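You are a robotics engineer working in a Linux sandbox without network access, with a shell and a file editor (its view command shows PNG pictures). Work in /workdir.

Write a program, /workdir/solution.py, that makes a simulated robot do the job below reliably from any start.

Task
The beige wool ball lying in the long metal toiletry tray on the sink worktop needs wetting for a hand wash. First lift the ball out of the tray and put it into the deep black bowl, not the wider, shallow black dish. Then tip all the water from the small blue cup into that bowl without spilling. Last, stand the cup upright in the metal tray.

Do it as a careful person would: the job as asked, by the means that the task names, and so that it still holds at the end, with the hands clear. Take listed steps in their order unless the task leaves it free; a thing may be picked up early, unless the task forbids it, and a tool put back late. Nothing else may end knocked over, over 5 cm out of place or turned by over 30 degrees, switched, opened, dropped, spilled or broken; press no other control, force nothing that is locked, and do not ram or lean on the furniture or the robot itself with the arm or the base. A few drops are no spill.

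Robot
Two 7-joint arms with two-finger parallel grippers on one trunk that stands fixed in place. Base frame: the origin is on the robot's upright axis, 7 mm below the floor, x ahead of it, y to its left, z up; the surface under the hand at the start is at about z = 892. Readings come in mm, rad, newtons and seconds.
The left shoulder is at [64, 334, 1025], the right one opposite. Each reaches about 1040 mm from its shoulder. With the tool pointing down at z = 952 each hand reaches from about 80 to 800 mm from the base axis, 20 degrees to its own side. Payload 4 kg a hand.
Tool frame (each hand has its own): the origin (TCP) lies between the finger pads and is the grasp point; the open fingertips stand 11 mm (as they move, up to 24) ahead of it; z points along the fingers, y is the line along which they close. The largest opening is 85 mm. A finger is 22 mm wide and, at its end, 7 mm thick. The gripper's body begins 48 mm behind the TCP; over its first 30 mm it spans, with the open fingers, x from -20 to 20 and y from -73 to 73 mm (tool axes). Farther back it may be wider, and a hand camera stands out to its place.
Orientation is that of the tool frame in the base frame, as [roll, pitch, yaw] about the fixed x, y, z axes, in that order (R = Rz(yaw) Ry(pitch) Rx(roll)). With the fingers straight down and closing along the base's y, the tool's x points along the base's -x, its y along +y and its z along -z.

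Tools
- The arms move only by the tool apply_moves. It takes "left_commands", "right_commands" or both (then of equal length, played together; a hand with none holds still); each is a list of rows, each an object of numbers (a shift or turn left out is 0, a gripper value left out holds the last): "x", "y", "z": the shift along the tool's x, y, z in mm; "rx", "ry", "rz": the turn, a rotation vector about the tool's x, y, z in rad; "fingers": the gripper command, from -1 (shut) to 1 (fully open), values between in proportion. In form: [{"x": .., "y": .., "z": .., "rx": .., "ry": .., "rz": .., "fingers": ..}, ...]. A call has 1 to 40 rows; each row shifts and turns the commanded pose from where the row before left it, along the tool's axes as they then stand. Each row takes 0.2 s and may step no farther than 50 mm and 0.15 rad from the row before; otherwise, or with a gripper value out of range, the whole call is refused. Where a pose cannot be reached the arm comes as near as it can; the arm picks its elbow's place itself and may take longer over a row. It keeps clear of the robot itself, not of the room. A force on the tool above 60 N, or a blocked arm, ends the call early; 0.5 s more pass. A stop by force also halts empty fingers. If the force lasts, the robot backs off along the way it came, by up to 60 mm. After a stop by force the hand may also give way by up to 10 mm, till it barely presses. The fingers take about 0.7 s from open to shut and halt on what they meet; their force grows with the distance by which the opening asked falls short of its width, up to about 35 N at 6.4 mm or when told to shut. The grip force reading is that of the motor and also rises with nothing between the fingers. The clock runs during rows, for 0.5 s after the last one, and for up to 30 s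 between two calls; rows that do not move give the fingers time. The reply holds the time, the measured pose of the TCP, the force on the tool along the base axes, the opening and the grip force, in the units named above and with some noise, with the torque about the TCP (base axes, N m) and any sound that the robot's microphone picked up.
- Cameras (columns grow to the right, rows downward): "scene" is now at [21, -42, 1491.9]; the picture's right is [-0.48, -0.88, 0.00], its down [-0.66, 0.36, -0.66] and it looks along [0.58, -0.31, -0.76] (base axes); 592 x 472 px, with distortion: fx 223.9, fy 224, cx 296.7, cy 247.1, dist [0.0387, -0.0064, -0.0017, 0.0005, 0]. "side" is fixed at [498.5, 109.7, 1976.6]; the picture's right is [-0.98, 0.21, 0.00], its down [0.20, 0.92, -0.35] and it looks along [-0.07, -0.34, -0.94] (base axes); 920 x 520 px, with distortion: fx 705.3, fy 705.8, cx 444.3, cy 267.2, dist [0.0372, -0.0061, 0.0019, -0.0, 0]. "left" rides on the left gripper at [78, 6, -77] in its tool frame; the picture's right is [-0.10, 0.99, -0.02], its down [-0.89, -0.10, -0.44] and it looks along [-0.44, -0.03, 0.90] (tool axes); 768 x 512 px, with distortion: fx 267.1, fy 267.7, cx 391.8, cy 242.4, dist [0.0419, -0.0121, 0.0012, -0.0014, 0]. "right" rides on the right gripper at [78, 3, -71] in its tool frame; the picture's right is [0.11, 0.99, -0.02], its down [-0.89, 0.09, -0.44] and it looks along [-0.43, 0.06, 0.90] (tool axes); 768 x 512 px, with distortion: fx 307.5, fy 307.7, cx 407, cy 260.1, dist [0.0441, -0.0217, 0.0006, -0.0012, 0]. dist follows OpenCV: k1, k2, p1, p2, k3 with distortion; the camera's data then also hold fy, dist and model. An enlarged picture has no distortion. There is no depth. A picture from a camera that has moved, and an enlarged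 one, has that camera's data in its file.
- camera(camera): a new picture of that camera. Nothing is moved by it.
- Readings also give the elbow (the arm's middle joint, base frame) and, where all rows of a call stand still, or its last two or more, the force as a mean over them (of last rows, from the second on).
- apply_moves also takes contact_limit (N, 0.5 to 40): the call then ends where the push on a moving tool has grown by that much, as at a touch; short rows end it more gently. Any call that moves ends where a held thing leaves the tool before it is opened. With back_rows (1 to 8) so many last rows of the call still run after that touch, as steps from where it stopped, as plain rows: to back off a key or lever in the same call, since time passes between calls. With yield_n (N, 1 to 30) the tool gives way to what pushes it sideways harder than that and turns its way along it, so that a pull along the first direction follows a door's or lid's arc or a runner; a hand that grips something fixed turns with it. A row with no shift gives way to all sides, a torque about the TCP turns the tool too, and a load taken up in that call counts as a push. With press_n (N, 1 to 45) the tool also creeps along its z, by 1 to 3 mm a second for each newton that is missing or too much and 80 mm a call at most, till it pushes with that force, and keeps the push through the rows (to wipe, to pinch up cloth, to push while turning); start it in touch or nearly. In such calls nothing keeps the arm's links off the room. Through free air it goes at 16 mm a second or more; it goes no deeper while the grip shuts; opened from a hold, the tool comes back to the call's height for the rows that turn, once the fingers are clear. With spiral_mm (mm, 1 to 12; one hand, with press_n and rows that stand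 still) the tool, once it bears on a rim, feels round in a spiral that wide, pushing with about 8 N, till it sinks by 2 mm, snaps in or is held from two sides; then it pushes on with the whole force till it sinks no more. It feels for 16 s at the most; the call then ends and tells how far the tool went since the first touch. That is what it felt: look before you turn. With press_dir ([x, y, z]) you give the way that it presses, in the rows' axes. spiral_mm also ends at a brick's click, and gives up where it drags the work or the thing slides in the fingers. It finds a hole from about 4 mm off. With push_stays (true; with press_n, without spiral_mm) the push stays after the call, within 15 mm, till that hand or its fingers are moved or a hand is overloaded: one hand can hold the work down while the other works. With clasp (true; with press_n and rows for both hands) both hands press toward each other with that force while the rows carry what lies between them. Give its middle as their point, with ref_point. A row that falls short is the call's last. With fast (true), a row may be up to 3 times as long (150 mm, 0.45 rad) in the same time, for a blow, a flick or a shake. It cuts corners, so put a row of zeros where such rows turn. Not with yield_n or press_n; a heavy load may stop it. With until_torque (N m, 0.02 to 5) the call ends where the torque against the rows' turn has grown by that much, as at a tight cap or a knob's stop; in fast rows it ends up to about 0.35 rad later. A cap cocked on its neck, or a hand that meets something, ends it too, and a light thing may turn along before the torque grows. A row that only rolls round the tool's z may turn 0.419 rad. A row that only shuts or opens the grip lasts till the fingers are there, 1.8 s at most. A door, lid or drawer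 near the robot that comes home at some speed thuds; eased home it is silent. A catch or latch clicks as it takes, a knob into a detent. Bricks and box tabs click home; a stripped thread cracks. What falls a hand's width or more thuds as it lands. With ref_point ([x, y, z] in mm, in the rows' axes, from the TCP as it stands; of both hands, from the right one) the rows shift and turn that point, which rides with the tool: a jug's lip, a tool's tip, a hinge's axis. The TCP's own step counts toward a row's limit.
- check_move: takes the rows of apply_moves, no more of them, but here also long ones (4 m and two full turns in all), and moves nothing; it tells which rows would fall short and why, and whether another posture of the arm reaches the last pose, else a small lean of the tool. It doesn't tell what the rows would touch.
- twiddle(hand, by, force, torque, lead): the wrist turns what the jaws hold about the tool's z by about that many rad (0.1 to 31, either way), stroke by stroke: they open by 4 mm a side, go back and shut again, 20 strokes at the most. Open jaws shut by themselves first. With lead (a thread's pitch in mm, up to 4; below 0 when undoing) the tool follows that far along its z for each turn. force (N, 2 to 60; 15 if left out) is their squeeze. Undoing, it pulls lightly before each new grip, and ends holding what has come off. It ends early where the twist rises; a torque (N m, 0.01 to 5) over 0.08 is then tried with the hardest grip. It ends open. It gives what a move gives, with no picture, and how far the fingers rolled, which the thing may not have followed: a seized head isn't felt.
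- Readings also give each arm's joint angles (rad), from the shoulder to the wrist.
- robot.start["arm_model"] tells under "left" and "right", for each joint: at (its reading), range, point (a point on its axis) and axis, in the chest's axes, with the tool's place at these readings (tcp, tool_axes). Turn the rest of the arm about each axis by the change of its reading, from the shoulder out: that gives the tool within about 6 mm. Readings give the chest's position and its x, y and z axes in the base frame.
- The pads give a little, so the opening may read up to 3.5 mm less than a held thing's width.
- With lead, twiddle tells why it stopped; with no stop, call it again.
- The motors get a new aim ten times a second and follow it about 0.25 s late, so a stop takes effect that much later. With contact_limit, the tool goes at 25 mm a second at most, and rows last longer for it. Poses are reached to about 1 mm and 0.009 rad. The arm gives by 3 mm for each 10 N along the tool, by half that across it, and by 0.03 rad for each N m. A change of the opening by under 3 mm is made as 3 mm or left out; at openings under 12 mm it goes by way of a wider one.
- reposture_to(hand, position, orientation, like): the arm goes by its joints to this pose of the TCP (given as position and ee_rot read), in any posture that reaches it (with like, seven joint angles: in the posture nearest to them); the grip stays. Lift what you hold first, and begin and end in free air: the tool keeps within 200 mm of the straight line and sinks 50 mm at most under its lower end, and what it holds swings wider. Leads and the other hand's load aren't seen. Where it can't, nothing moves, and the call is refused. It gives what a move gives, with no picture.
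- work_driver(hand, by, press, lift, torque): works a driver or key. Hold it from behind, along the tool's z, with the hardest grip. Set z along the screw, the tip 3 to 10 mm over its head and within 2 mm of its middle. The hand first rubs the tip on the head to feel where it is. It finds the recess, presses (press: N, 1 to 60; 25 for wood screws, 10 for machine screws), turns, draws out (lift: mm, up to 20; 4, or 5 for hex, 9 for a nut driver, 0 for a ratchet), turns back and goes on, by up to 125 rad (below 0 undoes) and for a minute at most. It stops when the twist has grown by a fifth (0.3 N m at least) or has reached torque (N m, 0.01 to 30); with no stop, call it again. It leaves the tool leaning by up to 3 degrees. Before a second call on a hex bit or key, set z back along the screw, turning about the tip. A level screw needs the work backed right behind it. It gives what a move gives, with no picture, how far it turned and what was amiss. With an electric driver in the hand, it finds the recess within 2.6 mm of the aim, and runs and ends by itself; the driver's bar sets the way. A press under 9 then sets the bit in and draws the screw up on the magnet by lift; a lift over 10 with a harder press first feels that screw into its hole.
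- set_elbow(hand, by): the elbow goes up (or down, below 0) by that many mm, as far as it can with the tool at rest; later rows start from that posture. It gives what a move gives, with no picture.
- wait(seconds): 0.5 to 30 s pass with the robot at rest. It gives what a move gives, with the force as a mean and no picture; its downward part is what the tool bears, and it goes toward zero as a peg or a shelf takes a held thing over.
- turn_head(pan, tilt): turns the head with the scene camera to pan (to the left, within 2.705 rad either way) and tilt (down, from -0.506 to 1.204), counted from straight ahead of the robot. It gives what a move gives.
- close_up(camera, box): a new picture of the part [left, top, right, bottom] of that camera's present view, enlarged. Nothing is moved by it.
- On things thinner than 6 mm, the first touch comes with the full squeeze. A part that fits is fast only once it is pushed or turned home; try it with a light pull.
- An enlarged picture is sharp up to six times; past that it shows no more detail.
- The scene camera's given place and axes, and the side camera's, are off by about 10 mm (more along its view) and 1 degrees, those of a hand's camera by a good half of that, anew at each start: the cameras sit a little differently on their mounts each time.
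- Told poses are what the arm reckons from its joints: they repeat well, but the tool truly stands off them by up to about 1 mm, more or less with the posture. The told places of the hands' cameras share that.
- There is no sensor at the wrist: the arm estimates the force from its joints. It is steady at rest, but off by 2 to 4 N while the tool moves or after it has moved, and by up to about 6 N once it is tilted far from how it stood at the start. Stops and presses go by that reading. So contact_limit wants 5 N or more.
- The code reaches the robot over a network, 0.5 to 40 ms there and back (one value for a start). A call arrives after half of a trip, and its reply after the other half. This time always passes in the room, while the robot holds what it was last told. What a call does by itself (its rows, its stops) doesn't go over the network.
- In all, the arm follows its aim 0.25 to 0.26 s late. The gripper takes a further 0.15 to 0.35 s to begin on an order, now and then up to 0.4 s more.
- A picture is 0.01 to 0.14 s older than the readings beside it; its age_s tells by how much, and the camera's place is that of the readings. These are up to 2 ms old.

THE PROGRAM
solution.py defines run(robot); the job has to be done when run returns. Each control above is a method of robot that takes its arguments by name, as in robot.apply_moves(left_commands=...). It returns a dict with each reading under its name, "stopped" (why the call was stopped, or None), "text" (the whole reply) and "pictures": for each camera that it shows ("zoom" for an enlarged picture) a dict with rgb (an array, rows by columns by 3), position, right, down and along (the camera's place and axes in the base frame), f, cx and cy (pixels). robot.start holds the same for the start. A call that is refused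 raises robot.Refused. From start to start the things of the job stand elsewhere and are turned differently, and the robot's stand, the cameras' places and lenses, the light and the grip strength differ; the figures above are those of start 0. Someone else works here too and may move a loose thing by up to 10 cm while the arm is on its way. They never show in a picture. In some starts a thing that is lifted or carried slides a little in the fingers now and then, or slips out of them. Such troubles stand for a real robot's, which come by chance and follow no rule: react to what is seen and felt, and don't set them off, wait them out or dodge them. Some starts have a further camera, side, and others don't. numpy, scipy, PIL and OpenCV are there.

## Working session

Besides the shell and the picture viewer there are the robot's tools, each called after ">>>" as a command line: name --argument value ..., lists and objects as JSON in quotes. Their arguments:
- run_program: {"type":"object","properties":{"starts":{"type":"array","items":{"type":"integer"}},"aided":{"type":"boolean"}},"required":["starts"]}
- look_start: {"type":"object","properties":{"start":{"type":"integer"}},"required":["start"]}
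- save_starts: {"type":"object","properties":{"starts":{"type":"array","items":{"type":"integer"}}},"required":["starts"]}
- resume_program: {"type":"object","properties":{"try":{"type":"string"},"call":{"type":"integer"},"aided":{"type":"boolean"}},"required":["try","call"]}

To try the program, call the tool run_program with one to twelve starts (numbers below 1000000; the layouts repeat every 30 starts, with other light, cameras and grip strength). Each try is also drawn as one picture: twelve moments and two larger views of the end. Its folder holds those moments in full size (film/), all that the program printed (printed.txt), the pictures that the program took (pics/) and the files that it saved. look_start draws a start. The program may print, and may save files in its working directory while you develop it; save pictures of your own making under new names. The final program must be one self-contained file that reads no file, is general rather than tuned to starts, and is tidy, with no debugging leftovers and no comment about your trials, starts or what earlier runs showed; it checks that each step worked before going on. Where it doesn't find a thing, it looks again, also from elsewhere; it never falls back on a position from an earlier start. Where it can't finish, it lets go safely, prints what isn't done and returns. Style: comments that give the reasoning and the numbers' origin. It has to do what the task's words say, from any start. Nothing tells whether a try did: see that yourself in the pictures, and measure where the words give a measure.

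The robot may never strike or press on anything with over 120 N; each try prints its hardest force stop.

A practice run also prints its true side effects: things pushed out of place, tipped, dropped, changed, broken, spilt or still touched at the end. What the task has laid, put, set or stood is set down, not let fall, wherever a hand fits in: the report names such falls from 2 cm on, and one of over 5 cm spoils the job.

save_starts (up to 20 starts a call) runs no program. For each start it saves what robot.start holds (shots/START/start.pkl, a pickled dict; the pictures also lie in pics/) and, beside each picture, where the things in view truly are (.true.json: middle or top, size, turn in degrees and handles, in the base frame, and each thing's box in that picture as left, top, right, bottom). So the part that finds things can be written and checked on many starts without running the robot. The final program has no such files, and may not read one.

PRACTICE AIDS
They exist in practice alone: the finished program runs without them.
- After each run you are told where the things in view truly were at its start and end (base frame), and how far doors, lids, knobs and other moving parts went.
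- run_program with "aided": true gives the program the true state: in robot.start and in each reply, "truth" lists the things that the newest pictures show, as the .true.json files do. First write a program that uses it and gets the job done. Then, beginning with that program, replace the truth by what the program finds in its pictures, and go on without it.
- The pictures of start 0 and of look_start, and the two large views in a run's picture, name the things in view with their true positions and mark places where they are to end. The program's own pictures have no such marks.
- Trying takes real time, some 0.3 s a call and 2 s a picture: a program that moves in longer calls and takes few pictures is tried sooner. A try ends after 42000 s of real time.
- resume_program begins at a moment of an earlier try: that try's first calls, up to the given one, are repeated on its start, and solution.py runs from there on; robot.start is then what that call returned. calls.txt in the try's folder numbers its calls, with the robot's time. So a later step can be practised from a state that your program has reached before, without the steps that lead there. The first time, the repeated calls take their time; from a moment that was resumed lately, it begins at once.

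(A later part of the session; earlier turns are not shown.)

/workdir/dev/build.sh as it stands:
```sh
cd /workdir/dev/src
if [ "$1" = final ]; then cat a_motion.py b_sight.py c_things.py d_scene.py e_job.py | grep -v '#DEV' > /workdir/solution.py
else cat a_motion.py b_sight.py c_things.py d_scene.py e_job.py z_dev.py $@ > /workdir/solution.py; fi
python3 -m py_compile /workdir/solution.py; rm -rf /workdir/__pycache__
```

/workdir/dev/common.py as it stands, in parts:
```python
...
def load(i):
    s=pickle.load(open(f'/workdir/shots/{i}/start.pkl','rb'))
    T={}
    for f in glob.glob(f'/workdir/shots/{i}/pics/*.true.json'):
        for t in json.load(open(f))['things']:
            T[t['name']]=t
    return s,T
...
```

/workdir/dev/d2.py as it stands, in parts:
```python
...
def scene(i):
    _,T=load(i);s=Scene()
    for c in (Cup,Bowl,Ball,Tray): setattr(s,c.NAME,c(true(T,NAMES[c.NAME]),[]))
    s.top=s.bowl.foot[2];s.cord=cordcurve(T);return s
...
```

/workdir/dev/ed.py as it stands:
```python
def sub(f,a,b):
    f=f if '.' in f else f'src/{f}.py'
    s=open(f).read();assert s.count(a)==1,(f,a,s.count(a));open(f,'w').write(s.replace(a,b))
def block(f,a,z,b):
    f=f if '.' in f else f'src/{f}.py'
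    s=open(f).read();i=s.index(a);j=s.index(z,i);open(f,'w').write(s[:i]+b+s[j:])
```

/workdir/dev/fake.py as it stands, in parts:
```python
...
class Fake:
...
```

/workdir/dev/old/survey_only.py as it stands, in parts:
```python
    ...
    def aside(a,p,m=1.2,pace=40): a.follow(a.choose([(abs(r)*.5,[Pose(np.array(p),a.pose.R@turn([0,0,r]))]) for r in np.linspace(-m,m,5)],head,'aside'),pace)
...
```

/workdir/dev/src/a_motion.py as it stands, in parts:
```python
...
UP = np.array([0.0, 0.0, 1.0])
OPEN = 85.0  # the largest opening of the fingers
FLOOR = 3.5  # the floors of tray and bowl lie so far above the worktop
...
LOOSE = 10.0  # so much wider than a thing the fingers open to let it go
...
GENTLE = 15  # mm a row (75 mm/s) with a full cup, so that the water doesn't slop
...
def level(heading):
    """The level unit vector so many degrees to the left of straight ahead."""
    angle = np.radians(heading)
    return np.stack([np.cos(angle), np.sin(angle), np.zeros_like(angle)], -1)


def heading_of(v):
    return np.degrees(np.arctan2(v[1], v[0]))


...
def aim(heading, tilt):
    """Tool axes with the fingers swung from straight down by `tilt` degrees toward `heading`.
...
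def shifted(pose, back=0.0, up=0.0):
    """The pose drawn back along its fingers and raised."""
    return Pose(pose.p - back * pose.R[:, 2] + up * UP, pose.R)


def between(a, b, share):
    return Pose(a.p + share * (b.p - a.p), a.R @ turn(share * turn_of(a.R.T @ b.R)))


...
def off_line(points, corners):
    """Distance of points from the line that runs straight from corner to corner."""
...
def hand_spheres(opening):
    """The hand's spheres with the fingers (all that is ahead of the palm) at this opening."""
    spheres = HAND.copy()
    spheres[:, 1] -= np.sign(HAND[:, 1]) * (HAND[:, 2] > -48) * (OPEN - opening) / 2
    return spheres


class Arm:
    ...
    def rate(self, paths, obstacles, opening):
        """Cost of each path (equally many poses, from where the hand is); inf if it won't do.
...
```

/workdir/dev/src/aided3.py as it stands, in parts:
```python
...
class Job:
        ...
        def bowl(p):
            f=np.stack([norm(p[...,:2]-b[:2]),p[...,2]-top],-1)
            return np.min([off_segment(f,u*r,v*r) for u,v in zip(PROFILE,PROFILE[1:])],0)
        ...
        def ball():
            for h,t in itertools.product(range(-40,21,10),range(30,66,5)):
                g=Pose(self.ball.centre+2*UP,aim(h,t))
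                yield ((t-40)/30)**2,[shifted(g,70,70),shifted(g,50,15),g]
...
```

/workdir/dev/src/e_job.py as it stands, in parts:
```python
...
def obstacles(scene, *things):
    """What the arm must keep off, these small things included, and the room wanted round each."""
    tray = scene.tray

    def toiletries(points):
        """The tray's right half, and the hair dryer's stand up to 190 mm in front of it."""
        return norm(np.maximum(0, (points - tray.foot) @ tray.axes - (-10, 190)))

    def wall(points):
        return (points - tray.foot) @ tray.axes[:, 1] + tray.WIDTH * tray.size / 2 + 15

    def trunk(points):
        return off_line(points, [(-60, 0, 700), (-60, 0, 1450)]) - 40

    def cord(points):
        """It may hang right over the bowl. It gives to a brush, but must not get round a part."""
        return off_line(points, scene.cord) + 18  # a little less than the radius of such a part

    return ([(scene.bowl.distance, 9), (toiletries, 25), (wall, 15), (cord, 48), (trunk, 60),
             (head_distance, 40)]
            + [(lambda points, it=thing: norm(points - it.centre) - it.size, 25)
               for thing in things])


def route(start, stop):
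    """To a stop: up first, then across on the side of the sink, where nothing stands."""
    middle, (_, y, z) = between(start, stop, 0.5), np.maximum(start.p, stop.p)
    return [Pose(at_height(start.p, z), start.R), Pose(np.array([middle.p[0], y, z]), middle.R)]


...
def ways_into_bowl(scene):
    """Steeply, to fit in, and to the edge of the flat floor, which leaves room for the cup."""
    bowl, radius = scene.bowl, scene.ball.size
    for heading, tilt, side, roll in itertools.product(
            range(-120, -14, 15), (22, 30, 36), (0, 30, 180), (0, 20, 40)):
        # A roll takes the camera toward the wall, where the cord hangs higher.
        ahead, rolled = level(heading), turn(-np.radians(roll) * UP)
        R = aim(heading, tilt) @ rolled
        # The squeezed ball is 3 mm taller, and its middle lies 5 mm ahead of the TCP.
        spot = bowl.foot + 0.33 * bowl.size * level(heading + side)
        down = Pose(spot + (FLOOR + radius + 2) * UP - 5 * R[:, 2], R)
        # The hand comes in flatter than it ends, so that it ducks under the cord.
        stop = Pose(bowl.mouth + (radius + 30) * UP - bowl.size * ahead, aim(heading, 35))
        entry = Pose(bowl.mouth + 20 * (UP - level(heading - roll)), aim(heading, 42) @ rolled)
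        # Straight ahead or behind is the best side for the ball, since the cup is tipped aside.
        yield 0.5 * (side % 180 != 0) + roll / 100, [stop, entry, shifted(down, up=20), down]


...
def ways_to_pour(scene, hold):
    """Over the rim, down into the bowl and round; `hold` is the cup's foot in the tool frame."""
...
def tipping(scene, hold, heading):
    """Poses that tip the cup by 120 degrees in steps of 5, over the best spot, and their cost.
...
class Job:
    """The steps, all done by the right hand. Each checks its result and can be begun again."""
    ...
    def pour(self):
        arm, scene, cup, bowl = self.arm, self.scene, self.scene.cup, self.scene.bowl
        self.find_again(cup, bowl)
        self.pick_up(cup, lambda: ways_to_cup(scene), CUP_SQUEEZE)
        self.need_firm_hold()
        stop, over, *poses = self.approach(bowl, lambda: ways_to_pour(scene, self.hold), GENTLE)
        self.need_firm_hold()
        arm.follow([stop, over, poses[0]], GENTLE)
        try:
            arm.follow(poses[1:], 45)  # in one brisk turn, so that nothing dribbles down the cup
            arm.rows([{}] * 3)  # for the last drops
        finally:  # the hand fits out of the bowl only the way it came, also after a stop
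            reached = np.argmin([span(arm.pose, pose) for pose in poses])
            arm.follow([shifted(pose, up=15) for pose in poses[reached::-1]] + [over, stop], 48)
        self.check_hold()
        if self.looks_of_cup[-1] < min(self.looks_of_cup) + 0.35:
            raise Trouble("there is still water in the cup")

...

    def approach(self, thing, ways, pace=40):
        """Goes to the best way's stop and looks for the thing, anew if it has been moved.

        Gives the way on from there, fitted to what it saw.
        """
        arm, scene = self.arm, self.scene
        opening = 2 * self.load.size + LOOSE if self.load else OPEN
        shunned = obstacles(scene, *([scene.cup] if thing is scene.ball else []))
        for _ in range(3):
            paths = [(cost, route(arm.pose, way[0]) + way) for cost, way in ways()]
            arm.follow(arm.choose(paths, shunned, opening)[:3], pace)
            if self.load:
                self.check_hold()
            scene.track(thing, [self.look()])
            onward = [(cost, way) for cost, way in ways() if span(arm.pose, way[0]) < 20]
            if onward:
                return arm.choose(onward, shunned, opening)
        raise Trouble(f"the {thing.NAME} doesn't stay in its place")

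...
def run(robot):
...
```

```bash
cd /workdir/dev && cat > d3.py <<'E'
from fake2 import *
import fake2
class Stop(Exception):pass
_ap=Job.approach
def ap(s,thing,w,pace=40):
    if s.load is not s.scene.cup: return _ap(s,thing,w,pace)
    sc,arm=s.scene,s.arm;H=hand_spheres(2*sc.cup.size)
    print('  ball',(sc.ball.foot-sc.bowl.foot).round())
    for c,path in w():
        P=[between(path[0],path[1],k) for k in (0,.5,.75)]+path[1:]
        S=np.array([p.p+H[:,:3]@p.R.T for p in P]);d=off_line(S,sc.cord)-H[:,3];h=round(heading_of(path[0].R[:,2]))
        arm.rate([route(arm.pose,path[0])+path],obstacles(sc),70)
        print('  ',h,'%.1f'%c,INFO[h],(path[2].p+path[2].R@s.hold-sc.bowl.mouth).round(),d.min(1)[[0,1,2,3,4,6,8,10,13,16,20,24,28]].round(),d.argmin(1)[[2,3,4,8,16,28]],'play %.2f miss %.0f'%(arm.debug[1][0],arm.debug[2][0]))
    raise Stop
Job.approach=ap
for i in map(int,sys.argv[1:]):
    fake2.R=R=Fake(g,i);fake2.OUT=[];print(i)
    try: run(R)
    except Stop: pass
E
python3 d3.py 3 6 12 1
```

```text
3
  ball [ -0. -29.   4.]
   -105 0.8 [ 0. 27. 10.] [ 33.  19. -13.] [151.  94.  64.  36.  54.  44.  44.  26.  32.  49.  62.  86. 105.] [26 26 26 26 18  0] play 0.00 miss 46
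   -90 0.1 [-0. 35. 11.] [ 25.  14. -12.] [131.  79.  55.  25.  40.  33.  34.  15.  30.  34.  44.  66.  81.] [26 26 26 19 18  3] play 0.17 miss 0
   -75 -0.5 [-5. 37. 15.] [ 14.  25. -15.] [105.  62.  50.  27.  36.  30.  29.  16.  28.  25.  35.  55.  67.] [13 26 26 14 18  3] play 0.38 miss 0
   -60 -0.9 [-13.  29.  29.] [29.  0. -9.] [76. 37. 16.  2. 19. 19.  5.  2. 10. 19.  6. 24. 26.] [13 26 26 19 21  4] play 0.48 miss 0
   -45 -1.4 [-19.  28.  34.] [29.  0. -9.] [45.  9. -6. -7. 11. 10. -5. -1. -1. -1. -3.  5.  5.] [14 15 26 19 21  5] play 0.44 miss 0
   -30 -1.7 [-21.  29.  43.] [ 25.  14. -12.] [20.  1. -7. -1.  9.  7. -1.  1. -3. -1. -0. -2. -7.] [16 26 26 19 21  5] play 0.20 miss 0
   -15 -2.1 [-21.  37.  36.] [ 17.  10. -10.] [ 29.  16.  -3. -12. -22. -23. -25. -22. -24. -19. -21. -15.   1.] [16 26 20 20 20 20] play 0.05 miss 1
6
  ball [  7. -29.   4.]
   -105 2.1 [ 4. 24.  8.] [ 39.   0. -10.] [145.  78.  45.  19.  42.  38.  24.   9.  27.  33.  43.  68.  88.] [26 26 26 19 22  7] play 0.00 miss 292
   -90 0.8 [ 0. 31.  7.] [ 20.  34. -15.] [125.  78.  60.  32.  44.  33.  34.  23.  21.  33.  46.  71.  89.] [26 26 26 26 17  3] play 0.00 miss 29
   -75 0.1 [ 1. 33. 13.] [ 26.  15. -11.] [99. 55. 38. 12. 26. 25. 19.  4. 20. 16. 25. 42. 54.] [13 26 26 15 18  3] play 0.21 miss 0
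   -60 -0.4 [-4. 35. 19.] [ 15.  26. -13.] [71. 36. 19.  8. 21. 17.  7.  7. 16.  6. 15. 32. 40.] [13 14 26 15 18  4] play 0.36 miss 0
   -45 -0.9 [-14.  28.  28.] [29.  0. -9.] [ 41.   5.  -6. -14.   6.   6. -11.  -8. -11. -10.  -1.  -3.  -1.] [14 26 26 19 21  5] play 0.36 miss 0
   -30 -1.5 [-18.  29.  37.] [ 26.  15. -11.] [ 20.   4. -14.  -9.   3.  -1.  -5.  -7. -11.  -8.  -6.  -9.  -4.] [16 26 26 20 21  5] play 0.36 miss 0
   -15 -1.8 [-23.  28.  41.] [ 26.  15. -11.] [ 37.  17.  -1. -17. -23. -25. -24. -20. -26. -22. -24. -19.  -3.] [16 26 20 20 21 20] play 0.22 miss 0
12
  ball [ -8. -28.   4.]
   -105 0.1 [ 0. 33. 13.] [ 29.   0. -10.] [150.  87.  56.  21.  34.  23.  24.  10.  17.  35.  40.  65.  71.] [26 26 26 26 18  0] play 0.01 miss 0
   -90 -0.4 [-4. 35. 18.] [ 25.  15. -13.] [131.  75.  55.  31.  38.  27.  26.  22.  18.  33.  40.  65.  72.] [11 26 26 26 17  2] play 0.19 miss 0
   -75 -0.8 [-11.  30.  29.] [ 29.   0. -10.] [108.  51.  37.  14.  22.  20.  14.   8.  22.  21.  18.  39.  37.] [13 26 26 15 18  3] play 0.31 miss 0
   -60 -1.4 [-18.  29.  36.] [ 29.   0. -10.] [81. 32. 13. -1. 15.  9.  6.  5. 16. 17.  5. 21. 20.] [13 14 26 15  8  4] play 0.31 miss 0
   -45 -1.8 [-18.  38.  32.] [19.  0. -9.] [ 53.   8. -11.  -2.  -3.   0.   9.   0.  -4. -11. -11.   2.  -5.] [13 16 15 15  8  4] play 0.20 miss 0
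   -30 -2.1 [-21.  38.  39.] [ 17.  10. -10.] [ 34. -10.   1.  -8.   0.   6.   1.  -4.  -4.  -5.  -8.  -7.  -5.] [13 16 26 20 20  6] play 0.03 miss 0
   -15 -2.2 [-22.  38.  37.] [ 17.  10. -10.] [ 40.  15.   0.  -1. -12. -14. -17. -20. -14. -18.  -8.  -9.  -7.] [16 16 20 20 20  6] play 0.00 miss 25
1
  ball [ -7. -25.   4.]
   -105 0.4 [ 1. 31. 12.] [27.  0. -9.] [162.  99.  72.  44.  49.  32.  25.  32.  17.  47.  55.  83.  79.] [11 26 26 26 15  0] play 0.09 miss 0
   -90 -0.2 [-3. 32. 17.] [ 23.  13. -12.] [144.  88.  66.  53.  56.  41.  34.  32.  21.  49.  57.  84.  80.] [11 11 26 26 17  0] play 0.20 miss 0
   -75 -0.5 [-7. 31. 25.] [ 23.  13. -12.] [121.  71.  55.  40.  51.  41.  32.  23.  23.  37.  47.  71.  69.] [11 13 26 14 17  3] play 0.20 miss 0
   -60 -0.9 [-9. 35. 24.] [18.  0. -8.] [95. 45. 32. 12. 21. 14.  9.  0. 22. 12. 21. 41. 30.] [13 13 14 15 18  3] play 0.20 miss 0
   -45 -1.5 [-15.  35.  30.] [18.  0. -8.] [67. 26. 10. -5.  5. -1. -5.  3. 14. -0.  8. 24. 10.] [13 14 15 15 18  4] play 0.10 miss 0
   -30 -1.8 [-18.  35.  36.] [15.  9. -9.] [42.  8. -5. -9. -9. -8. -2.  9.  4. -3.  2.  7. -5.] [13 14 15 15 18  4] play 0.00 miss 50
   -15 -2.0 [-20.  35.  34.] [15.  9. -9.] [ 31.  -8.   0.  -8.   7.   7.   5.   2.  -6. -10. -10.  -5.  -6.] [13 16 20 20  8  6] play 0.00 miss 159
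```

```bash
cd /workdir/dev && python3 - <<'E'
from ed import *
sub('e_job','(scene.bowl.distance, 9)','(scene.bowl.distance, 8)')
sub('e_job','def approach(self, thing, ways, pace=40):','def approach(self, thing, ways, pace=40, loose=LOOSE):')
sub('e_job','''        Gives the way on from there, fitted to what it saw.
''','''        Gives the way on from there, fitted to what it saw, with room to open by `loose` mm.
''')
sub('e_job','opening = 2 * self.load.size + LOOSE if self.load else OPEN','opening = 2 * self.load.size + loose if self.load else OPEN')
sub('e_job','lambda: ways_to_pour(scene, self.hold), GENTLE)','lambda: ways_to_pour(scene, self.hold), GENTLE, 0)')
E
cat > fk.sh <<'E'
export OMP_NUM_THREADS=1; (python3 fake2.py 1 3 6 10 12 15 18 0 2 4 > /tmp/a.txt 2>&1 & python3 fake2.py 5 7 8 9 11 13 14 16 17 19 > /tmp/b.txt 2>&1; wait); cat /tmp/a.txt /tmp/b.txt | awk -F'|' -v c="$1" '{n=split(c,k,","); s=substr($1,1,4); for(i=1;i<=n;i++) s=s "|" $k[i]; print s}'
E
bash fk.sh 2,4
```

```text
  1 | h-105 n107/216 b  9 t 65 c 18 z134 p0.52 | h -90 n   5/7 b  7 t 34 c 21 z 49 p0.20[-3. 32. 17.] 
  3 | h -90 n91/216 b  7 t 53 c 20 z114 p0.40 | h -75 n   5/7 b  9 t 52 c 13 z 65 p0.39[-5. 33. 20.] 
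  6 | h -75 n64/216 b  7 t 48 c  7 z 88 p0.40 | h -60 n   4/7 b  8 t 86 c  5 z 63 p0.36[-4. 35. 19.] 
 10 | h -90 n88/216 b  7 t 59 c 26 z133 p0.46 | h -75 n   5/7 b  8 t 34 c 32 z 49 p0.13[-3. 30. 18.] 
 12 | h-105 n119/216 b  7 t 67 c 10 z134 p0.32 | h -90 n   6/7 b  8 t 72 c 12 z 63 p0.19[-4. 35. 18.] 
 15 | h -90 n96/216 b  8 t 59 c 24 z134 p0.58 | h -75 n   5/7 b  8 t 53 c 32 z 48 p0.37[-3. 30. 18.] 
 18 | h -90 n133/216 b 12 t 50 c 23 z 91 p0.31 | h -60 n   5/7 b 12 t100 c 21 z 98 p0.38[-13.  30.  30.] 
  0 | h -75 n136/216 b 10 t 71 c 93 z135 p0.53 | h -45 n   5/7 b  6 t149 c 64 z 54 p0.24[-7. 31. 25.] 
  2 | h -60 n90/216 b 12 t 48 c130 z107 p0.42 | h -15 n   4/7 b 11 t 75 c104 z 94 p0.40[-19.  28.  34.] 
  4 | h -75 n120/216 b  9 t 58 c104 z134 p0.60 | h -45 n   5/7 b  7 t106 c129 z 52 p0.30[-7. 31. 25.] 
  5 | h -75 n119/216 b 11 t 59 c112 z135 p0.51 | h -30 n   5/7 b 11 t 64 c112 z 80 p0.35[-16.  27.  33.] 
  7 | h -60 n98/216 b  8 t 57 c111 z134 p0.75 | h -30 n   5/7 b  7 t 85 c104 z 46 p0.36[-5. 32. 22.] 
  8 | h -45 n76/216 b 13 t 42 c131 z 93 p0.49 | h -15 n   4/7 b 10 t 83 c110 z 96 p0.40[-13.  28.  27.] 
  9 | h -60 n95/216 b 14 t 36 c 98 z 85 p0.40 | h -15 n   4/7 b  8 t 90 c 93 z 99 p0.34[-20.  29.  36.] 
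 11 | h -75 n112/216 b  9 t 49 c107 z134 p0.65 | h -45 n   5/7 b  7 t 74 c126 z 51 p0.29[-7. 30. 25.] 
 13 | h -60 n119/216 b 10 t 49 c 78 z135 p0.64 | h -30 n   5/7 b  6 t106 c 60 z 52 p0.32[-6. 32. 23.] 
 14 | h -75 n136/216 b 10 t 58 c109 z135 p0.62 | h -30 n   5/7 b 10 t 60 c119 z 77 p0.23[-16.  27.  33.] 
 16 | h -75 n114/216 b 13 t 64 c109 z107 p0.37 | h -30 n   5/7 b 13 t161 c 99 z 96 p0.36[-18.  29.  36.] 
 17 | h -75 n136/216 b 11 t 65 c113 z135 p0.57 | h -30 n   6/7 b 11 t 73 c 80 z 80 p0.28[-16.  27.  33.] 
 19 | h -75 n112/216 b  8 t 67 c 76 z134 p0.61 | h -30 n   5/7 b 13 t 89 c 52 z 70 p0.21[-8. 35. 24.] 
```

```bash
cd /workdir/dev && cat > d4.py <<'E'
from d2 import *
for i in (10,6):
    sc=scene(i);R=aim(0,55);hold=(-(24*UP-4*level(0)))@R
    for rel in range(-180,180,30):
        sc.ball.numbers[:3]=sc.bowl.foot+.3*sc.bowl.size*level(rel)+FLOOR*UP
        c,P=tipping(sc,hold,0);print(i,rel,'%.1f'%c,INFO[0],(P[0].p+P[0].R@hold-sc.bowl.mouth).round())
E
python3 d4.py; grep -h "drop inside" ../runs/023*/log.txt; cat ../runs/023_start0/log.txt | cut -c1-200
```

```text
10 -180 -0.8 [-8. 37. 15.] [ 0. 17. -7.]
10 -150 -1.5 [-15.  37.  26.] [ 0. 17. -8.]
10 -120 -1.7 [-17.  34.  33.] [ 9. 15. -9.]
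10 -90 -1.8 [-18.  34.  36.] [ 9. 15. -8.]
10 -60 -1.3 [-13.  34.  29.] [ 9. 15. -7.]
10 -30 -0.2 [-7. 28. 25.] [ 0. 26. -9.]
10 0 0.5 [ 1. 31. 10.] [-13.  22. -10.]
10 30 3.3 [ 4. 27. -0.] [-30.  17. -13.]
10 60 2.8 [-14.  49.  -6.] [-17. -30. -13.]
10 90 2.2 [-11.  50.  -3.] [  0. -34.  -3.]
10 120 1.3 [-8. 38.  1.] [ 17. -30. -13.]
10 150 -0.1 [-10.  27.  11.] [ 30. -17. -20.]
6 -180 -1.4 [-15.  32.  26.] [ 0. 29. -9.]
6 -150 -1.8 [-18.  39.  31.] [ 10.  17. -11.]
6 -120 -2.3 [-23.  39.  38.] [ 10.  17. -11.]
6 -90 -2.3 [-23.  39.  41.] [ 10.  17. -11.]
6 -60 -1.9 [-22.  29.  43.] [ 15.  26. -12.]
6 -30 -0.9 [-13.  29.  29.] [15. 26. -9.]
6 0 0.2 [ 0. 35. 11.] [-15.  26. -12.]
6 30 2.2 [ 3. 26.  5.] [-20.  34. -11.]
6 60 2.9 [-18.  56.  -7.] [-20. -34. -13.]
6 90 2.0 [-15.  57.  -4.] [  0. -39. -11.]
6 120 0.5 [-10.  30.   4.] [ 34. -20. -21.]
6 150 -1.0 [-13.  30.  12.] [ 34. -20. -22.]
   drop inside beside [ 1. 31. 13.]
   drop inside beside [-20.  28.  42.]
  plan: #1 of 3/5 cost 2.1 head 90 tilt 0 room [186.] play 0.11 miss 0.0 travel 1.2
  plan: #2 of 4/5 cost 2.7 head 90 tilt 0 room [311.] play 0.05 miss 0.0 travel 0.0
  plan: #2 of 5/5 cost 2.7 head 90 tilt 0 room [209.] play 0.07 miss 0.1 travel 1.7
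== get_ready True t 19.1 cpu 0.1 top None
0 survey.look_round 21.2 w 85.1 0.0 F [ 1.   0.6 -2.3] p [ 330. -140. 1230.]
1 survey.look_round 23.6 w 85.1 0.1 F [-0.6  0.6 -0.7] p [ 420. -120. 1211.]
2 survey.look_round 26.1 w 85.1 0.1 F [ 2.7  1.6 -2.5] p [ 439. -150. 1220.]
3 survey.look_round 28.5 w 85.1 0.1 F [ 2.7  2.1 -2. ] p [ 571.  -31. 1189.]
4 survey.look_round 30.5 w 85.1 0.0 F [ 3.5  1.6 -0.2] p [ 540.   20. 1191.]
5 survey.look_round 32.9 w 85.1 0.0 F [ 0.7  2.8 -1.3] p [ 600.  -80. 1200.]
fingers [0.77 0.79] [ -9.   -4.5 -15. ]
== survey True t 32.9 cpu 6.2 top 891.5898581747695
   ball [ 801.7 -221.4  895.1   33.5] 0.97 [ 0.7 -1.4 -0.4] bowl [ 416.4 -240.7  891.6   89.8] 0.94 [ 0.4 -1.7 -0.1] cup [ 261.8 -272.7  891.6   32.9] 0.82 [-0.2 -0.7 -0.8] tray [ 800.3 -313.3  891.6 
  plan: #50 of 58/96 cost 0.3 head -30 tilt 40 room [170.  48.  31. 185. 229. 154. 143.] play 0.79 miss 0.0 travel 1.4
6 move_ball.pick_up.approach 42.5 w 85.1 0.0 F [ 1.7  1.6 -1.3] p [ 763. -199. 1052.]
  track ball stayed 0.97 [-0.3  0.6  0.   0. ] moved 0.97 [-0.3  0.6  0.   0. ] false 0.40 err [ 0.5 -0.9 -0.4]
  plan: #0 of 1/1 cost 0.1 head -30 tilt 40 room [170.  49.  32. 185. 262. 264. 143.] play 1.03 miss 0.0 travel 0.4
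7 move_ball.pick_up 44.1 w 85.1 0.1 F [ 1.6  2.2 -1. ] p [ 773. -204.  983.]
  track ball stayed 0.90 [0.  0.3 0.  0. ] moved 0.90 [0.  0.3 0.  0. ] false 0.41 err [ 0.5 -0.5 -0.4]
TROUBLE a move was stopped: stopped in row 6 (right hand): the held thing left the tool; the commanded pose is now the measured one
8 move_ball.find_again 58.8 w 84.8 0.1 F [ 1.   0.4 -3.4] p [ 779. -208. 1050.]
  track ball stayed 0.91 [  3.1  -1.7 -22.6   0. ] moved 0.91 [  3.1  -1.7 -22.6   0. ] false 0.37 err [-0.4 -0.8 -0.9]
  plan: #50 of 59/96 cost 0.1 head -30 tilt 40 room [169.  47.  28. 184. 262. 265. 143.] play 0.97 miss 0.0 travel 0.5
9 move_ball.pick_up.approach 61.2 w 84.8 0.1 F [ 3.8  0.6 -0.2] p [ 766. -200. 1052.]
  track ball stayed 1.00 [0.  0.1 0.  0. ] moved 1.00 [0.  0.1 0.  0. ] false 0.50 err [-0.4 -0.7 -0.9]
  plan: #0 of 1/1 cost 0.1 head -30 tilt 40 room [169.  47.  28. 184. 262. 265. 143.] play 1.02 miss 0.0 travel 0.4
10 move_ball.pick_up 62.9 w 84.8 0.1 F [ 0.1  2.1 -1.6] p [ 777. -207.  983.]
  track ball stayed 1.00 [ 0.1 -0.2  0.   0. ] moved 1.00 [ 0.1 -0.2  0.   0. ] false 0.34 err [-0.3 -0.9 -0.9]
  plan: #44 of 40/96 cost 0.5 head -75 tilt 30 room [ 10.  72.  70. 128. 175. 107.] play 0.54 miss 0.0 travel 2.3
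11 move_ball.approach 75.9 w 50.6 5.3 F [ 0.3  1.8 -1.6] p [ 393. -156. 1037.]
  track bowl stayed 0.75 [-0.3  0.6  0.   0. ] moved 0.75 [-0.3  0.6  0.   0. ] false 0.22 err [-0.2 -0.8 -0.4]
  plan: #8 of 5/12 cost 0.2 head -75 tilt 30 room [ 10. 147. 386. 128. 179. 111.] play 0.54 miss 0.0 travel 0.8
12 move_ball 86.1 w 85.1 0.0 F [ 0.9  3.3 -1.4] p [ 393. -153. 1037.]
  track bowl stayed 0.72 [-0.1  0.4  0.   0. ] moved 0.72 [-0.1  0.4  0.   0. ] false 0.20 err [-0.3 -0.4 -0.4]
  track ball stayed 1.00 [ 1.1 -1.3 -3.4  0. ] moved 1.00 [ 1.1 -1.3 -3.4  0. ] false 0.43 err [-0.1 -0.1 -1.9]
== move_ball True t 86.1 cpu 2.2 top 891.3567142036646
  plan: #4 of 4/12 cost 0.4 head -70 tilt 55 room [ 16. 232. 416.  73. 110.  61.] play 0.26 miss 0.0 travel 1.5
13 pour.pick_up.approach 89.2 w 85.1 0.0 F [ 2.   1.8 -2.2] p [ 249. -239. 1048.]
  track cup stayed 0.98 [0.5 0.8 0.  0. ] moved 0.98 [0.5 0.8 0.  0. ] false 0.13 err [ 0.1  0.5 -1. ]
  plan: #0 of 1/1 cost 0.2 head -70 tilt 55 room [ 16. 301. 552.  73. 111.  62.] play 0.27 miss 0.0 travel 0.7
14 pour.pick_up 91.0 w 85.1 0.1 F [ 1.3  1.  -2.5] p [ 254. -248.  960.]
  track cup stayed 0.94 [-0.3 -0.1  0.   0. ] moved 0.94 [-0.3 -0.1  0.   0. ] false 0.10 err [-0.2  0.4 -1. ]
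15 pour.pick_up 95.8 w 67.5 29.1 F [1.6 1.5 0.9] p [ 260. -268.  916.]
16 pour.pick_up.check_hold 97.5 w 67.5 28.4 F [ 2.2  0.3 -2.7] p [ 260. -268.  941.]
  in hand [-0.3  0.1  0.2] bare 0.00
  plan: #2 of 5/7 cost 1.5 head -75 tilt 55 room [  9. 117. 329.  95. 107.  64.] play 0.27 miss 0.0 travel 5.4
17 pour.approach.check_hold 103.5 w 67.5 28.1 F [-0.6  2.4 -3.9] p [ 378.  -93. 1029.]
  in hand [ 0.1  0.1 -0.1] bare 0.15
18 pour.approach 103.5 w 67.5 28.1 F [-0.6  2.4 -3.9] p [ 378.  -93. 1029.]
  track bowl stayed 0.88 [-0.   0.9  0.   0. ] moved 0.88 [-0.   0.9  0.   0. ] false 0.21 err [ 0.3  1.8 -0.2]
  plan: #0 of 1/1 cost 1.6 head -75 tilt 46 room [  7. 118. 329. 168. 129.  98.] play 0.28 miss 0.0 travel 4.0
19 pour.check_hold 121.3 w 67.5 28.3 F [ 1.6  2.5 -1.3] p [ 376.  -92. 1029.]
  in hand [0.3 0.1 0.3] bare 0.92
== pour True t 121.3 cpu 1.5 top 891.2420604149129
   drop inside beside [ 1. 31. 13.]
  plan: #0 of 8/13 cost 0.4 head -40 tilt 55 room [ 52.  35.  30. 183. 133.  99.] play 0.26 miss 0.0 travel 1.7
20 stand_cup.approach.check_hold 125.0 w 67.5 28.3 F [ 0.9  0.6 -3.1] p [ 672. -136. 1035.]
  in hand [-0.2  0.1 -0.2] bare 1.17
21 stand_cup.approach 125.0 w 67.5 28.3 F [ 0.9  0.6 -3.1] p [ 672. -136. 1035.]
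  track tray stayed 0.57 [-3.1  0.7 -0.3  0.   1.5] moved 0.66 [-0.9  1.1 -0.3  0.  -0.5] false 0.49 err [ 1.2 -2.5 -0.2]
  plan: #0 of 1/1 cost 0.1 head -40 tilt 55 room [127.  36.  30. 184. 219. 181.] play 0.96 miss 0.0 travel 0.7
22 stand_cup.check_hold 130.6 w 67.5 28.0 F [ 2.   2.4 -0.5] p [ 793. -240.  920.]
  in hand [-0.7  0.6  0.9] bare 1.25
23 stand_cup 135.8 w 85.1 0.0 F [ 1.4 -0.4 -3.1] p [ 743. -199. 1035.]
  track cup stayed 0.81 [ 1.3 -2.1 -3.9  0. ] moved 0.81 [ 1.3 -2.1 -3.9  0. ] false 0.25 err [ 2.  -2.8 -3.7]
== stand_cup True t 135.8 cpu 0.5 top 891.2420604149129
== step_back True t 139.0 cpu 0.0 top 891.2420604149129
```

```bash
cd /workdir/dev && python3 - <<'E'
from ed import *
sub('e_job','(0, 30, 180)','(-60, -30, 0, 30)')
sub('e_job','''        # Straight ahead or behind is the best side for the ball, since the cup is tipped aside.
        yield 0.5 * (side % 180 != 0) + roll / 100, [stop, entry, shifted(down, up=20), down]
''','''        # The cup is tipped toward the wall, so the ball is least in its way at the front right.
        cost = ((heading + side + 135) / 70) ** 2 + roll / 100
        yield cost, [stop, entry, shifted(down, up=20), down]
''')
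E
bash fk.sh 2,4
```

```text
  1 | h-105 n153/288 b  9 t 65 c 18 z134 p0.52 | h -90 n   5/7 b  7 t 34 c 21 z 49 p0.20[-3. 32. 17.] 
  3 | h -90 n125/288 b  7 t 53 c 20 z114 p0.40 | h -75 n   5/7 b  9 t 52 c 13 z 65 p0.39[-5. 33. 20.] 
  6 | h -90 n81/288 b  7 t 48 c 16 z 77 p0.14 | h -75 n   4/7 b  8 t 67 c  5 z 70 p0.22[-5. 33. 21.] 
 10 | h-105 n136/288 b  7 t 59 c 22 z133 p0.56 | h -75 n   5/7 b  7 t 34 c 33 z 49 p0.12[-6. 30. 24.] 
 12 | h-105 n161/288 b  7 t 67 c 10 z134 p0.32 | h -90 n   6/7 b  8 t 72 c 12 z 63 p0.19[-4. 35. 18.] 
 15 | h -90 n149/288 b  8 t 59 c 24 z134 p0.58 | h -75 n   5/7 b  8 t 53 c 32 z 48 p0.37[-3. 30. 18.] 
 18 | h -90 n186/288 b 12 t 50 c 23 z 91 p0.31 | h -60 n   5/7 b 12 t100 c 21 z 98 p0.38[-13.  30.  30.] 
  0 | h-105 n192/288 b 10 t 71 c 88 z135 p0.26 | h -45 n   4/7 b  8 t131 c 70 z 83 p0.21[-15.  35.  29.] 
  2 | h -60 n135/288 b 12 t 48 c130 z107 p0.42 | h -15 n   4/7 b 11 t 75 c104 z 94 p0.40[-19.  28.  34.] 
  4 | h-105 n176/288 b  9 t 58 c 95 z134 p0.30 | h -45 n   5/7 b 15 t 85 c111 z 81 p0.26[-15.  35.  29.] 
  5 | h -90 n175/288 b 11 t 59 c105 z135 p0.32 | h -30 n   5/7 b 11 t 69 c112 z 79 p0.33[-15.  36.  31.] 
  7 | h -90 n154/288 b  8 t 54 c 98 z134 p0.33 | h -30 n   5/7 b 10 t 63 c104 z 71 p0.29[-14.  35.  30.] 
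  8 | h -60 n112/288 b 13 t 42 c131 z 93 p0.26 | h -15 n   4/7 b 10 t 83 c110 z 96 p0.39[-19.  28.  35.] 
  9 | h -60 n140/288 b 14 t 36 c 98 z 85 p0.40 | h -15 n   4/7 b  8 t 90 c 93 z 99 p0.34[-20.  29.  36.] 
 11 | h-105 n176/288 b  9 t 48 c 95 z134 p0.27 | h -45 n   5/7 b 15 t 55 c110 z 79 p0.24[-15.  35.  29.] 
 13 | h -90 n168/288 b 10 t 49 c 66 z135 p0.32 | h -30 n   5/7 b 10 t 84 c 61 z 77 p0.23[-15.  36.  30.] 
 14 | h-105 n192/288 b 10 t 50 c 99 z135 p0.27 | h -30 n   5/7 b 11 t 65 c113 z 77 p0.20[-18.  36.  36.] 
 16 | h -75 n168/288 b 13 t 64 c109 z107 p0.37 | h -30 n   5/7 b 13 t161 c 99 z 96 p0.36[-18.  29.  36.] 
 17 | h -90 n201/288 b 11 t 64 c106 z135 p0.40 | h -30 n   6/7 b 11 t 75 c 80 z 79 p0.26[-15.  36.  31.] 
 19 | h-105 n176/288 b  8 t 67 c 68 z134 p0.29 | h -45 n   6/7 b 15 t 69 c 52 z 77 p0.23[-15.  34.  29.] 
```

```bash
cd /workdir/dev && bash build.sh
```

```text
(no output)
```

>>> run_program --starts '[1,3,6,10,12,18]' --aided true

```text
start 1: the program ran to its end; ended at 115 s after 64 calls; force stops 0; side effects: none; picture: runs/025_start1/film.png
truly, at the start (base frame, mm): wool dryer ball middle [813.0, -235.0, 907.0], turned 124.0 degrees; black bowl middle [443.0, -380.0, 912.0], turned -114.0 degrees; detergent cup middle [291.0, -191.0, 886.0], turned -20.0 degrees; silver tray middle [804.0, -325.0, 879.0], turned 178.0 degrees; hair dryer cord middle [338.0, -379.0, 895.0]; hair dryer stand middle [660.0, -394.0, 1144.0], turned 177.0 degrees; hair dryer middle [672.0, -385.0, 1435.0], turned 159.0 degrees; faucet spout middle [797.0, 109.0, 969.0], turned to 0.0 degrees (shut -40.0, open 40.0); washing machine power button middle [599.0, -732.0, 1009.0], slid to -0.0 (shut 0.0, open 4.0)
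truly, at the end (base frame, mm): wool dryer ball middle [430.0, -400.0, 908.0], turned 64.0 degrees; black bowl middle [443.0, -380.0, 912.0], turned -114.0 degrees; detergent cup middle [805.0, -258.0, 890.0], turned 32.0 degrees; silver tray middle [804.0, -325.0, 879.0], turned 178.0 degrees; faucet spout middle [797.0, 109.0, 969.0], turned to 0.0 degrees (shut -40.0, open 40.0); hair dryer middle [672.0, -385.0, 1435.0], turned 159.0 degrees; hair dryer stand middle [660.0, -394.0, 1144.0], turned 177.0 degrees; cold tap middle [851.0, 52.0, 911.0], turned to 0.0 degrees (shut 0.0, open 120.0); hair oil bottle middle [795.0, -353.0, 940.0], turned -112.0 degrees
truly, parts that move: faucet spout turns from -40 (shut) to 40 (open) degrees: 0 at the start, 0 to 0 on the way, 0 at the end; washing machine power button slides from 0 (shut) to 4 (open) mm: -0 at the start, -0 to -0 on the way, -0 at the end; cold tap turns from 0 (shut) to 120 (open) degrees: 0 at the start, 0 to 0 on the way, 0 at the end; hot tap turns from 0 (shut) to 120 (open) degrees: 0 at the start, 0 to 0 on the way, 0 at the end; hair drawer slides from 0 (shut) to 357 (open) mm: 0 at the start, 0 to 0 on the way, 0 at the end
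The job is done.

start 3: the program ran to its end; ended at 120 s after 64 calls; force stops 0; side effects: none; picture: runs/025_start3/film.png
truly, at the start (base frame, mm): wool dryer ball middle [899.0, -170.0, 988.0], turned 29.0 degrees; black bowl middle [539.0, -401.0, 993.0], turned 171.0 degrees; detergent cup middle [553.0, -196.0, 965.0], turned -2.0 degrees; silver tray middle [901.0, -246.0, 958.0], turned -175.0 degrees; hair dryer cord middle [412.0, -377.0, 975.0]; hair drawer middle [506.0, -298.0, 814.0], slid to 0.0 (shut 0.0, open 384.0); hair dryer stand middle [757.0, -343.0, 1242.0], turned -175.0 degrees
truly, at the end (base frame, mm): wool dryer ball middle [507.0, -410.0, 990.0], turned -26.0 degrees; black bowl middle [539.0, -400.0, 993.0], turned 171.0 degrees; detergent cup middle [896.0, -174.0, 969.0], turned 18.0 degrees; silver tray middle [902.0, -246.0, 958.0], turned -175.0 degrees; hair dryer stand middle [757.0, -343.0, 1242.0], turned -175.0 degrees; faucet spout middle [826.0, 212.0, 1054.0], turned to 0.0 degrees (shut -40.0, open 40.0); hair oil bottle middle [896.0, -277.0, 1027.0], turned -105.0 degrees; hair dryer cord middle [410.0, -378.0, 973.0]; cold tap middle [892.0, 160.0, 992.0], turned to 0.0 degrees (shut 0.0, open 120.0); hand cream tube middle [916.0, -337.0, 1055.0], turned -120.0 degrees
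truly, parts that move: hair drawer slides from 0 (shut) to 384 (open) mm: 0 at the start, 0 to 0 on the way, 0 at the end; faucet spout turns from -40 (shut) to 40 (open) degrees: 0 at the start, 0 to 0 on the way, 0 at the end; cold tap turns from 0 (shut) to 120 (open) degrees: 0 at the start, 0 to 0 on the way, 0 at the end; hot tap turns from 0 (shut) to 120 (open) degrees: 0 at the start, 0 to 0 on the way, 0 at the end
The job is done.

start 6: the program ran to its end; ended at 125 s after 64 calls; force stops 0; side effects: none; picture: runs/025_start6/film.png
truly, at the start (base frame, mm): wool dryer ball middle [937.0, -70.0, 1014.0], turned 0.0 degrees; black bowl middle [575.0, -333.0, 1019.0], turned 15.0 degrees; detergent cup middle [398.0, -146.0, 990.0], turned -118.0 degrees; silver tray middle [946.0, -166.0, 984.0], turned -171.0 degrees; hair dryer cord middle [452.0, -302.0, 1000.0]; hair drawer middle [546.0, -220.0, 836.0], slid to 0.0 (shut 0.0, open 393.0); hair dryer stand middle [804.0, -262.0, 1274.0], turned -174.0 degrees
truly, at the end (base frame, mm): wool dryer ball middle [544.0, -347.0, 1016.0], turned -62.0 degrees; black bowl middle [576.0, -331.0, 1019.0], turned 16.0 degrees; detergent cup middle [937.0, -92.0, 995.0], turned -82.0 degrees; silver tray middle [946.0, -166.0, 984.0], turned -171.0 degrees; hair dryer stand middle [804.0, -262.0, 1274.0], turned -174.0 degrees; hair dryer cord middle [411.0, -257.0, 972.0]; hair drawer middle [546.0, -220.0, 836.0], slid to 0.0 (shut 0.0, open 393.0); hair oil bottle middle [943.0, -199.0, 1051.0], turned -101.0 degrees; hand cream tube middle [967.0, -259.0, 1073.0], turned -116.0 degrees; hair dryer switch middle [735.0, -201.0, 1601.0], slid to 0.0 (shut 0.0,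 open 25.0)
truly, parts that move: hair drawer slides from 0 (shut) to 393 (open) mm: 0 at the start, 0 to 0 on the way, 0 at the end; faucet spout turns from -40 (shut) to 40 (open) degrees: 0 at the start, 0 to 0 on the way, 0 at the end; cold tap turns from 0 (shut) to 120 (open) degrees: 0 at the start, 0 to 0 on the way, 0 at the end; washing machine power button slides from 0 (shut) to 4 (open) mm: -0 at the start, -0 to -0 on the way, -0 at the end; hair dryer switch slides from 0 (shut) to 25 (open) mm: 0 at the start, 0 to 0 on the way, 0 at the end
The job is done.

start 10: the program ran to its end; ended at 115 s after 64 calls; force stops 0; side effects: none; picture: runs/025_start10/film.png
truly, at the start (base frame, mm): wool dryer ball middle [750.0, -256.0, 888.0], turned -63.0 degrees; black bowl middle [403.0, -346.0, 892.0], turned 69.0 degrees; detergent cup middle [236.0, -272.0, 867.0], turned 35.0 degrees; silver tray middle [749.0, -323.0, 861.0], turned 178.0 degrees; hair dryer switch middle [587.0, -383.0, 1401.0], slid to 0.0 (shut 0.0, open 22.0); hair dryer cord middle [300.0, -369.0, 876.0]; hair dryer middle [623.0, -376.0, 1397.0], turned 159.0 degrees; hair dryer stand middle [611.0, -384.0, 1116.0], turned 177.0 degrees; curling iron middle [501.0, -766.0, 1381.0], turned 177.0 degrees; washing machine power button middle [551.0, -711.0, 987.0], slid to -0.0 (shut 0.0, open 4.0); face cloth middle [784.0, 394.0, 1003.0], its own corners [[803.0, 451.0, 942.0], [742.0, 402.0, 938.0], [765.0, 334.0, 954.0], [820.0, 392.0, 938.0]], 29% lying open; black dish middle [669.0, 591.0, 892.0], turned 177.0 degrees
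truly, at the end (base frame, mm): wool dryer ball middle [396.0, -370.0, 889.0], turned -101.0 degrees; black bowl middle [403.0, -346.0, 892.0], turned 69.0 degrees; detergent cup middle [754.0, -258.0, 871.0], turned 104.0 degrees; silver tray middle [749.0, -323.0, 861.0], turned 178.0 degrees; hair dryer middle [623.0, -376.0, 1397.0], turned 159.0 degrees; faucet spout middle [746.0, 100.0, 947.0], turned to 0.0 degrees (shut -40.0, open 40.0); hair dryer switch middle [587.0, -383.0, 1401.0], slid to 0.0 (shut 0.0, open 22.0); cold tap middle [798.0, 45.0, 892.0], turned to 0.0 degrees (shut 0.0, open 120.0); hair dryer stand middle [611.0, -384.0, 1116.0], turned 177.0 degrees; hair oil bottle middle [741.0, -350.0, 928.0], turned -112.0 degrees; hot tap middle [805.0, 159.0, 892.0], turned to 0.0 degrees (shut 0.0, open 120.0)
truly, parts that move: hair dryer switch slides from 0 (shut) to 22 (open) mm: 0 at the start, 0 to 0 on the way, 0 at the end; washing machine power button slides from 0 (shut) to 4 (open) mm: -0 at the start, -0 to -0 on the way, -0 at the end; faucet spout turns from -40 (shut) to 40 (open) degrees: 0 at the start, 0 to 0 on the way, 0 at the end; cold tap turns from 0 (shut) to 120 (open) degrees: 0 at the start, 0 to 0 on the way, 0 at the end; hot tap turns from 0 (shut) to 120 (open) degrees: 0 at the start, 0 to 0 on the way, 0 at the end; hair drawer slides from 0 (shut) to 345 (open) mm: 0 at the start, 0 to 0 on the way, 0 at the end
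The job is done.

start 12: the program ran to its end; ended at 117 s after 64 calls; force stops 0; side effects: none; picture: runs/025_start12/film.png
truly, at the start (base frame, mm): wool dryer ball middle [840.0, -195.0, 985.0], turned 103.0 degrees; black bowl middle [452.0, -407.0, 990.0], turned -64.0 degrees; detergent cup middle [281.0, -203.0, 961.0], turned -50.0 degrees; silver tray middle [850.0, -292.0, 955.0], turned -179.0 degrees; hair dryer stand middle [693.0, -380.0, 1241.0], turned -179.0 degrees; hair dryer cord middle [344.0, -388.0, 971.0]; hair drawer middle [445.0, -316.0, 809.0], slid to 0.0 (shut 0.0, open 388.0); hair oil bottle middle [842.0, -323.0, 1023.0], turned -109.0 degrees; hand cream tube middle [858.0, -385.0, 1051.0], turned -124.0 degrees; washing machine power button middle [653.0, -751.0, 1095.0], slid to -0.0 (shut 0.0, open 4.0)
truly, at the end (base frame, mm): wool dryer ball middle [455.0, -372.0, 986.0], turned 30.0 degrees; black bowl middle [452.0, -407.0, 990.0], turned -64.0 degrees; detergent cup middle [855.0, -224.0, 965.0], turned -40.0 degrees; silver tray middle [850.0, -292.0, 955.0], turned -179.0 degrees; faucet spout middle [805.0, 174.0, 1051.0], turned to 0.0 degrees (shut -40.0, open 40.0); hair dryer stand middle [693.0, -380.0, 1241.0], turned -179.0 degrees; hair oil bottle middle [842.0, -323.0, 1023.0], turned -109.0 degrees; cold tap middle [868.0, 116.0, 989.0], turned to 0.0 degrees (shut 0.0, open 120.0); hand cream tube middle [858.0, -385.0, 1051.0], turned -124.0 degrees
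truly, parts that move: hair drawer slides from 0 (shut) to 388 (open) mm: 0 at the start, 0 to 0 on the way, 0 at the end; washing machine power button slides from 0 (shut) to 4 (open) mm: -0 at the start, -0 to -0 on the way, -0 at the end; faucet spout turns from -40 (shut) to 40 (open) degrees: 0 at the start, 0 to 0 on the way, 0 at the end; cold tap turns from 0 (shut) to 120 (open) degrees: 0 at the start, 0 to 0 on the way, 0 at the end; hot tap turns from 0 (shut) to 120 (open) degrees: 0 at the start, 0 to 0 on the way, 0 at the end
The job is done.

start 18: the program ran to its end; ended at 124 s after 64 calls; force stops 0; side effects: none; picture: runs/025_start18/film.png
truly, at the start (base frame, mm): wool dryer ball middle [917.0, -224.0, 1023.0], turned 146.0 degrees; black bowl middle [504.0, -391.0, 1028.0], turned -117.0 degrees; detergent cup middle [398.0, -176.0, 999.0], turned 152.0 degrees; silver tray middle [916.0, -324.0, 992.0], turned 179.0 degrees; hair dryer cord middle [391.0, -401.0, 1009.0]; hair drawer middle [499.0, -331.0, 841.0], slid to 0.0 (shut 0.0, open 402.0); hair dryer stand middle [754.0, -407.0, 1289.0], turned 178.0 degrees
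truly, at the end (base frame, mm): wool dryer ball middle [468.0, -403.0, 1025.0], turned 63.0 degrees; black bowl middle [504.0, -391.0, 1028.0], turned -117.0 degrees; detergent cup middle [919.0, -247.0, 1003.0], turned 156.0 degrees; silver tray middle [916.0, -324.0, 992.0], turned 179.0 degrees; faucet spout middle [892.0, 162.0, 1092.0], turned to 0.0 degrees (shut -40.0, open 40.0); hair dryer stand middle [754.0, -407.0, 1289.0], turned 178.0 degrees; hair dryer cord middle [391.0, -401.0, 1009.0]; cold tap middle [955.0, 100.0, 1028.0], turned to 0.0 degrees (shut 0.0, open 120.0); hair oil bottle middle [907.0, -356.0, 1062.0], turned -111.0 degrees
truly, parts that move: hair drawer slides from 0 (shut) to 402 (open) mm: 0 at the start, 0 to 0 on the way, 0 at the end; faucet spout turns from -40 (shut) to 40 (open) degrees: 0 at the start, 0 to 0 on the way, 0 at the end; cold tap turns from 0 (shut) to 120 (open) degrees: 0 at the start, 0 to 0 on the way, 0 at the end; washing machine power button slides from 0 (shut) to 4 (open) mm: -0 at the start, -0 to -0 on the way, -0 at the end
The job is done.
```

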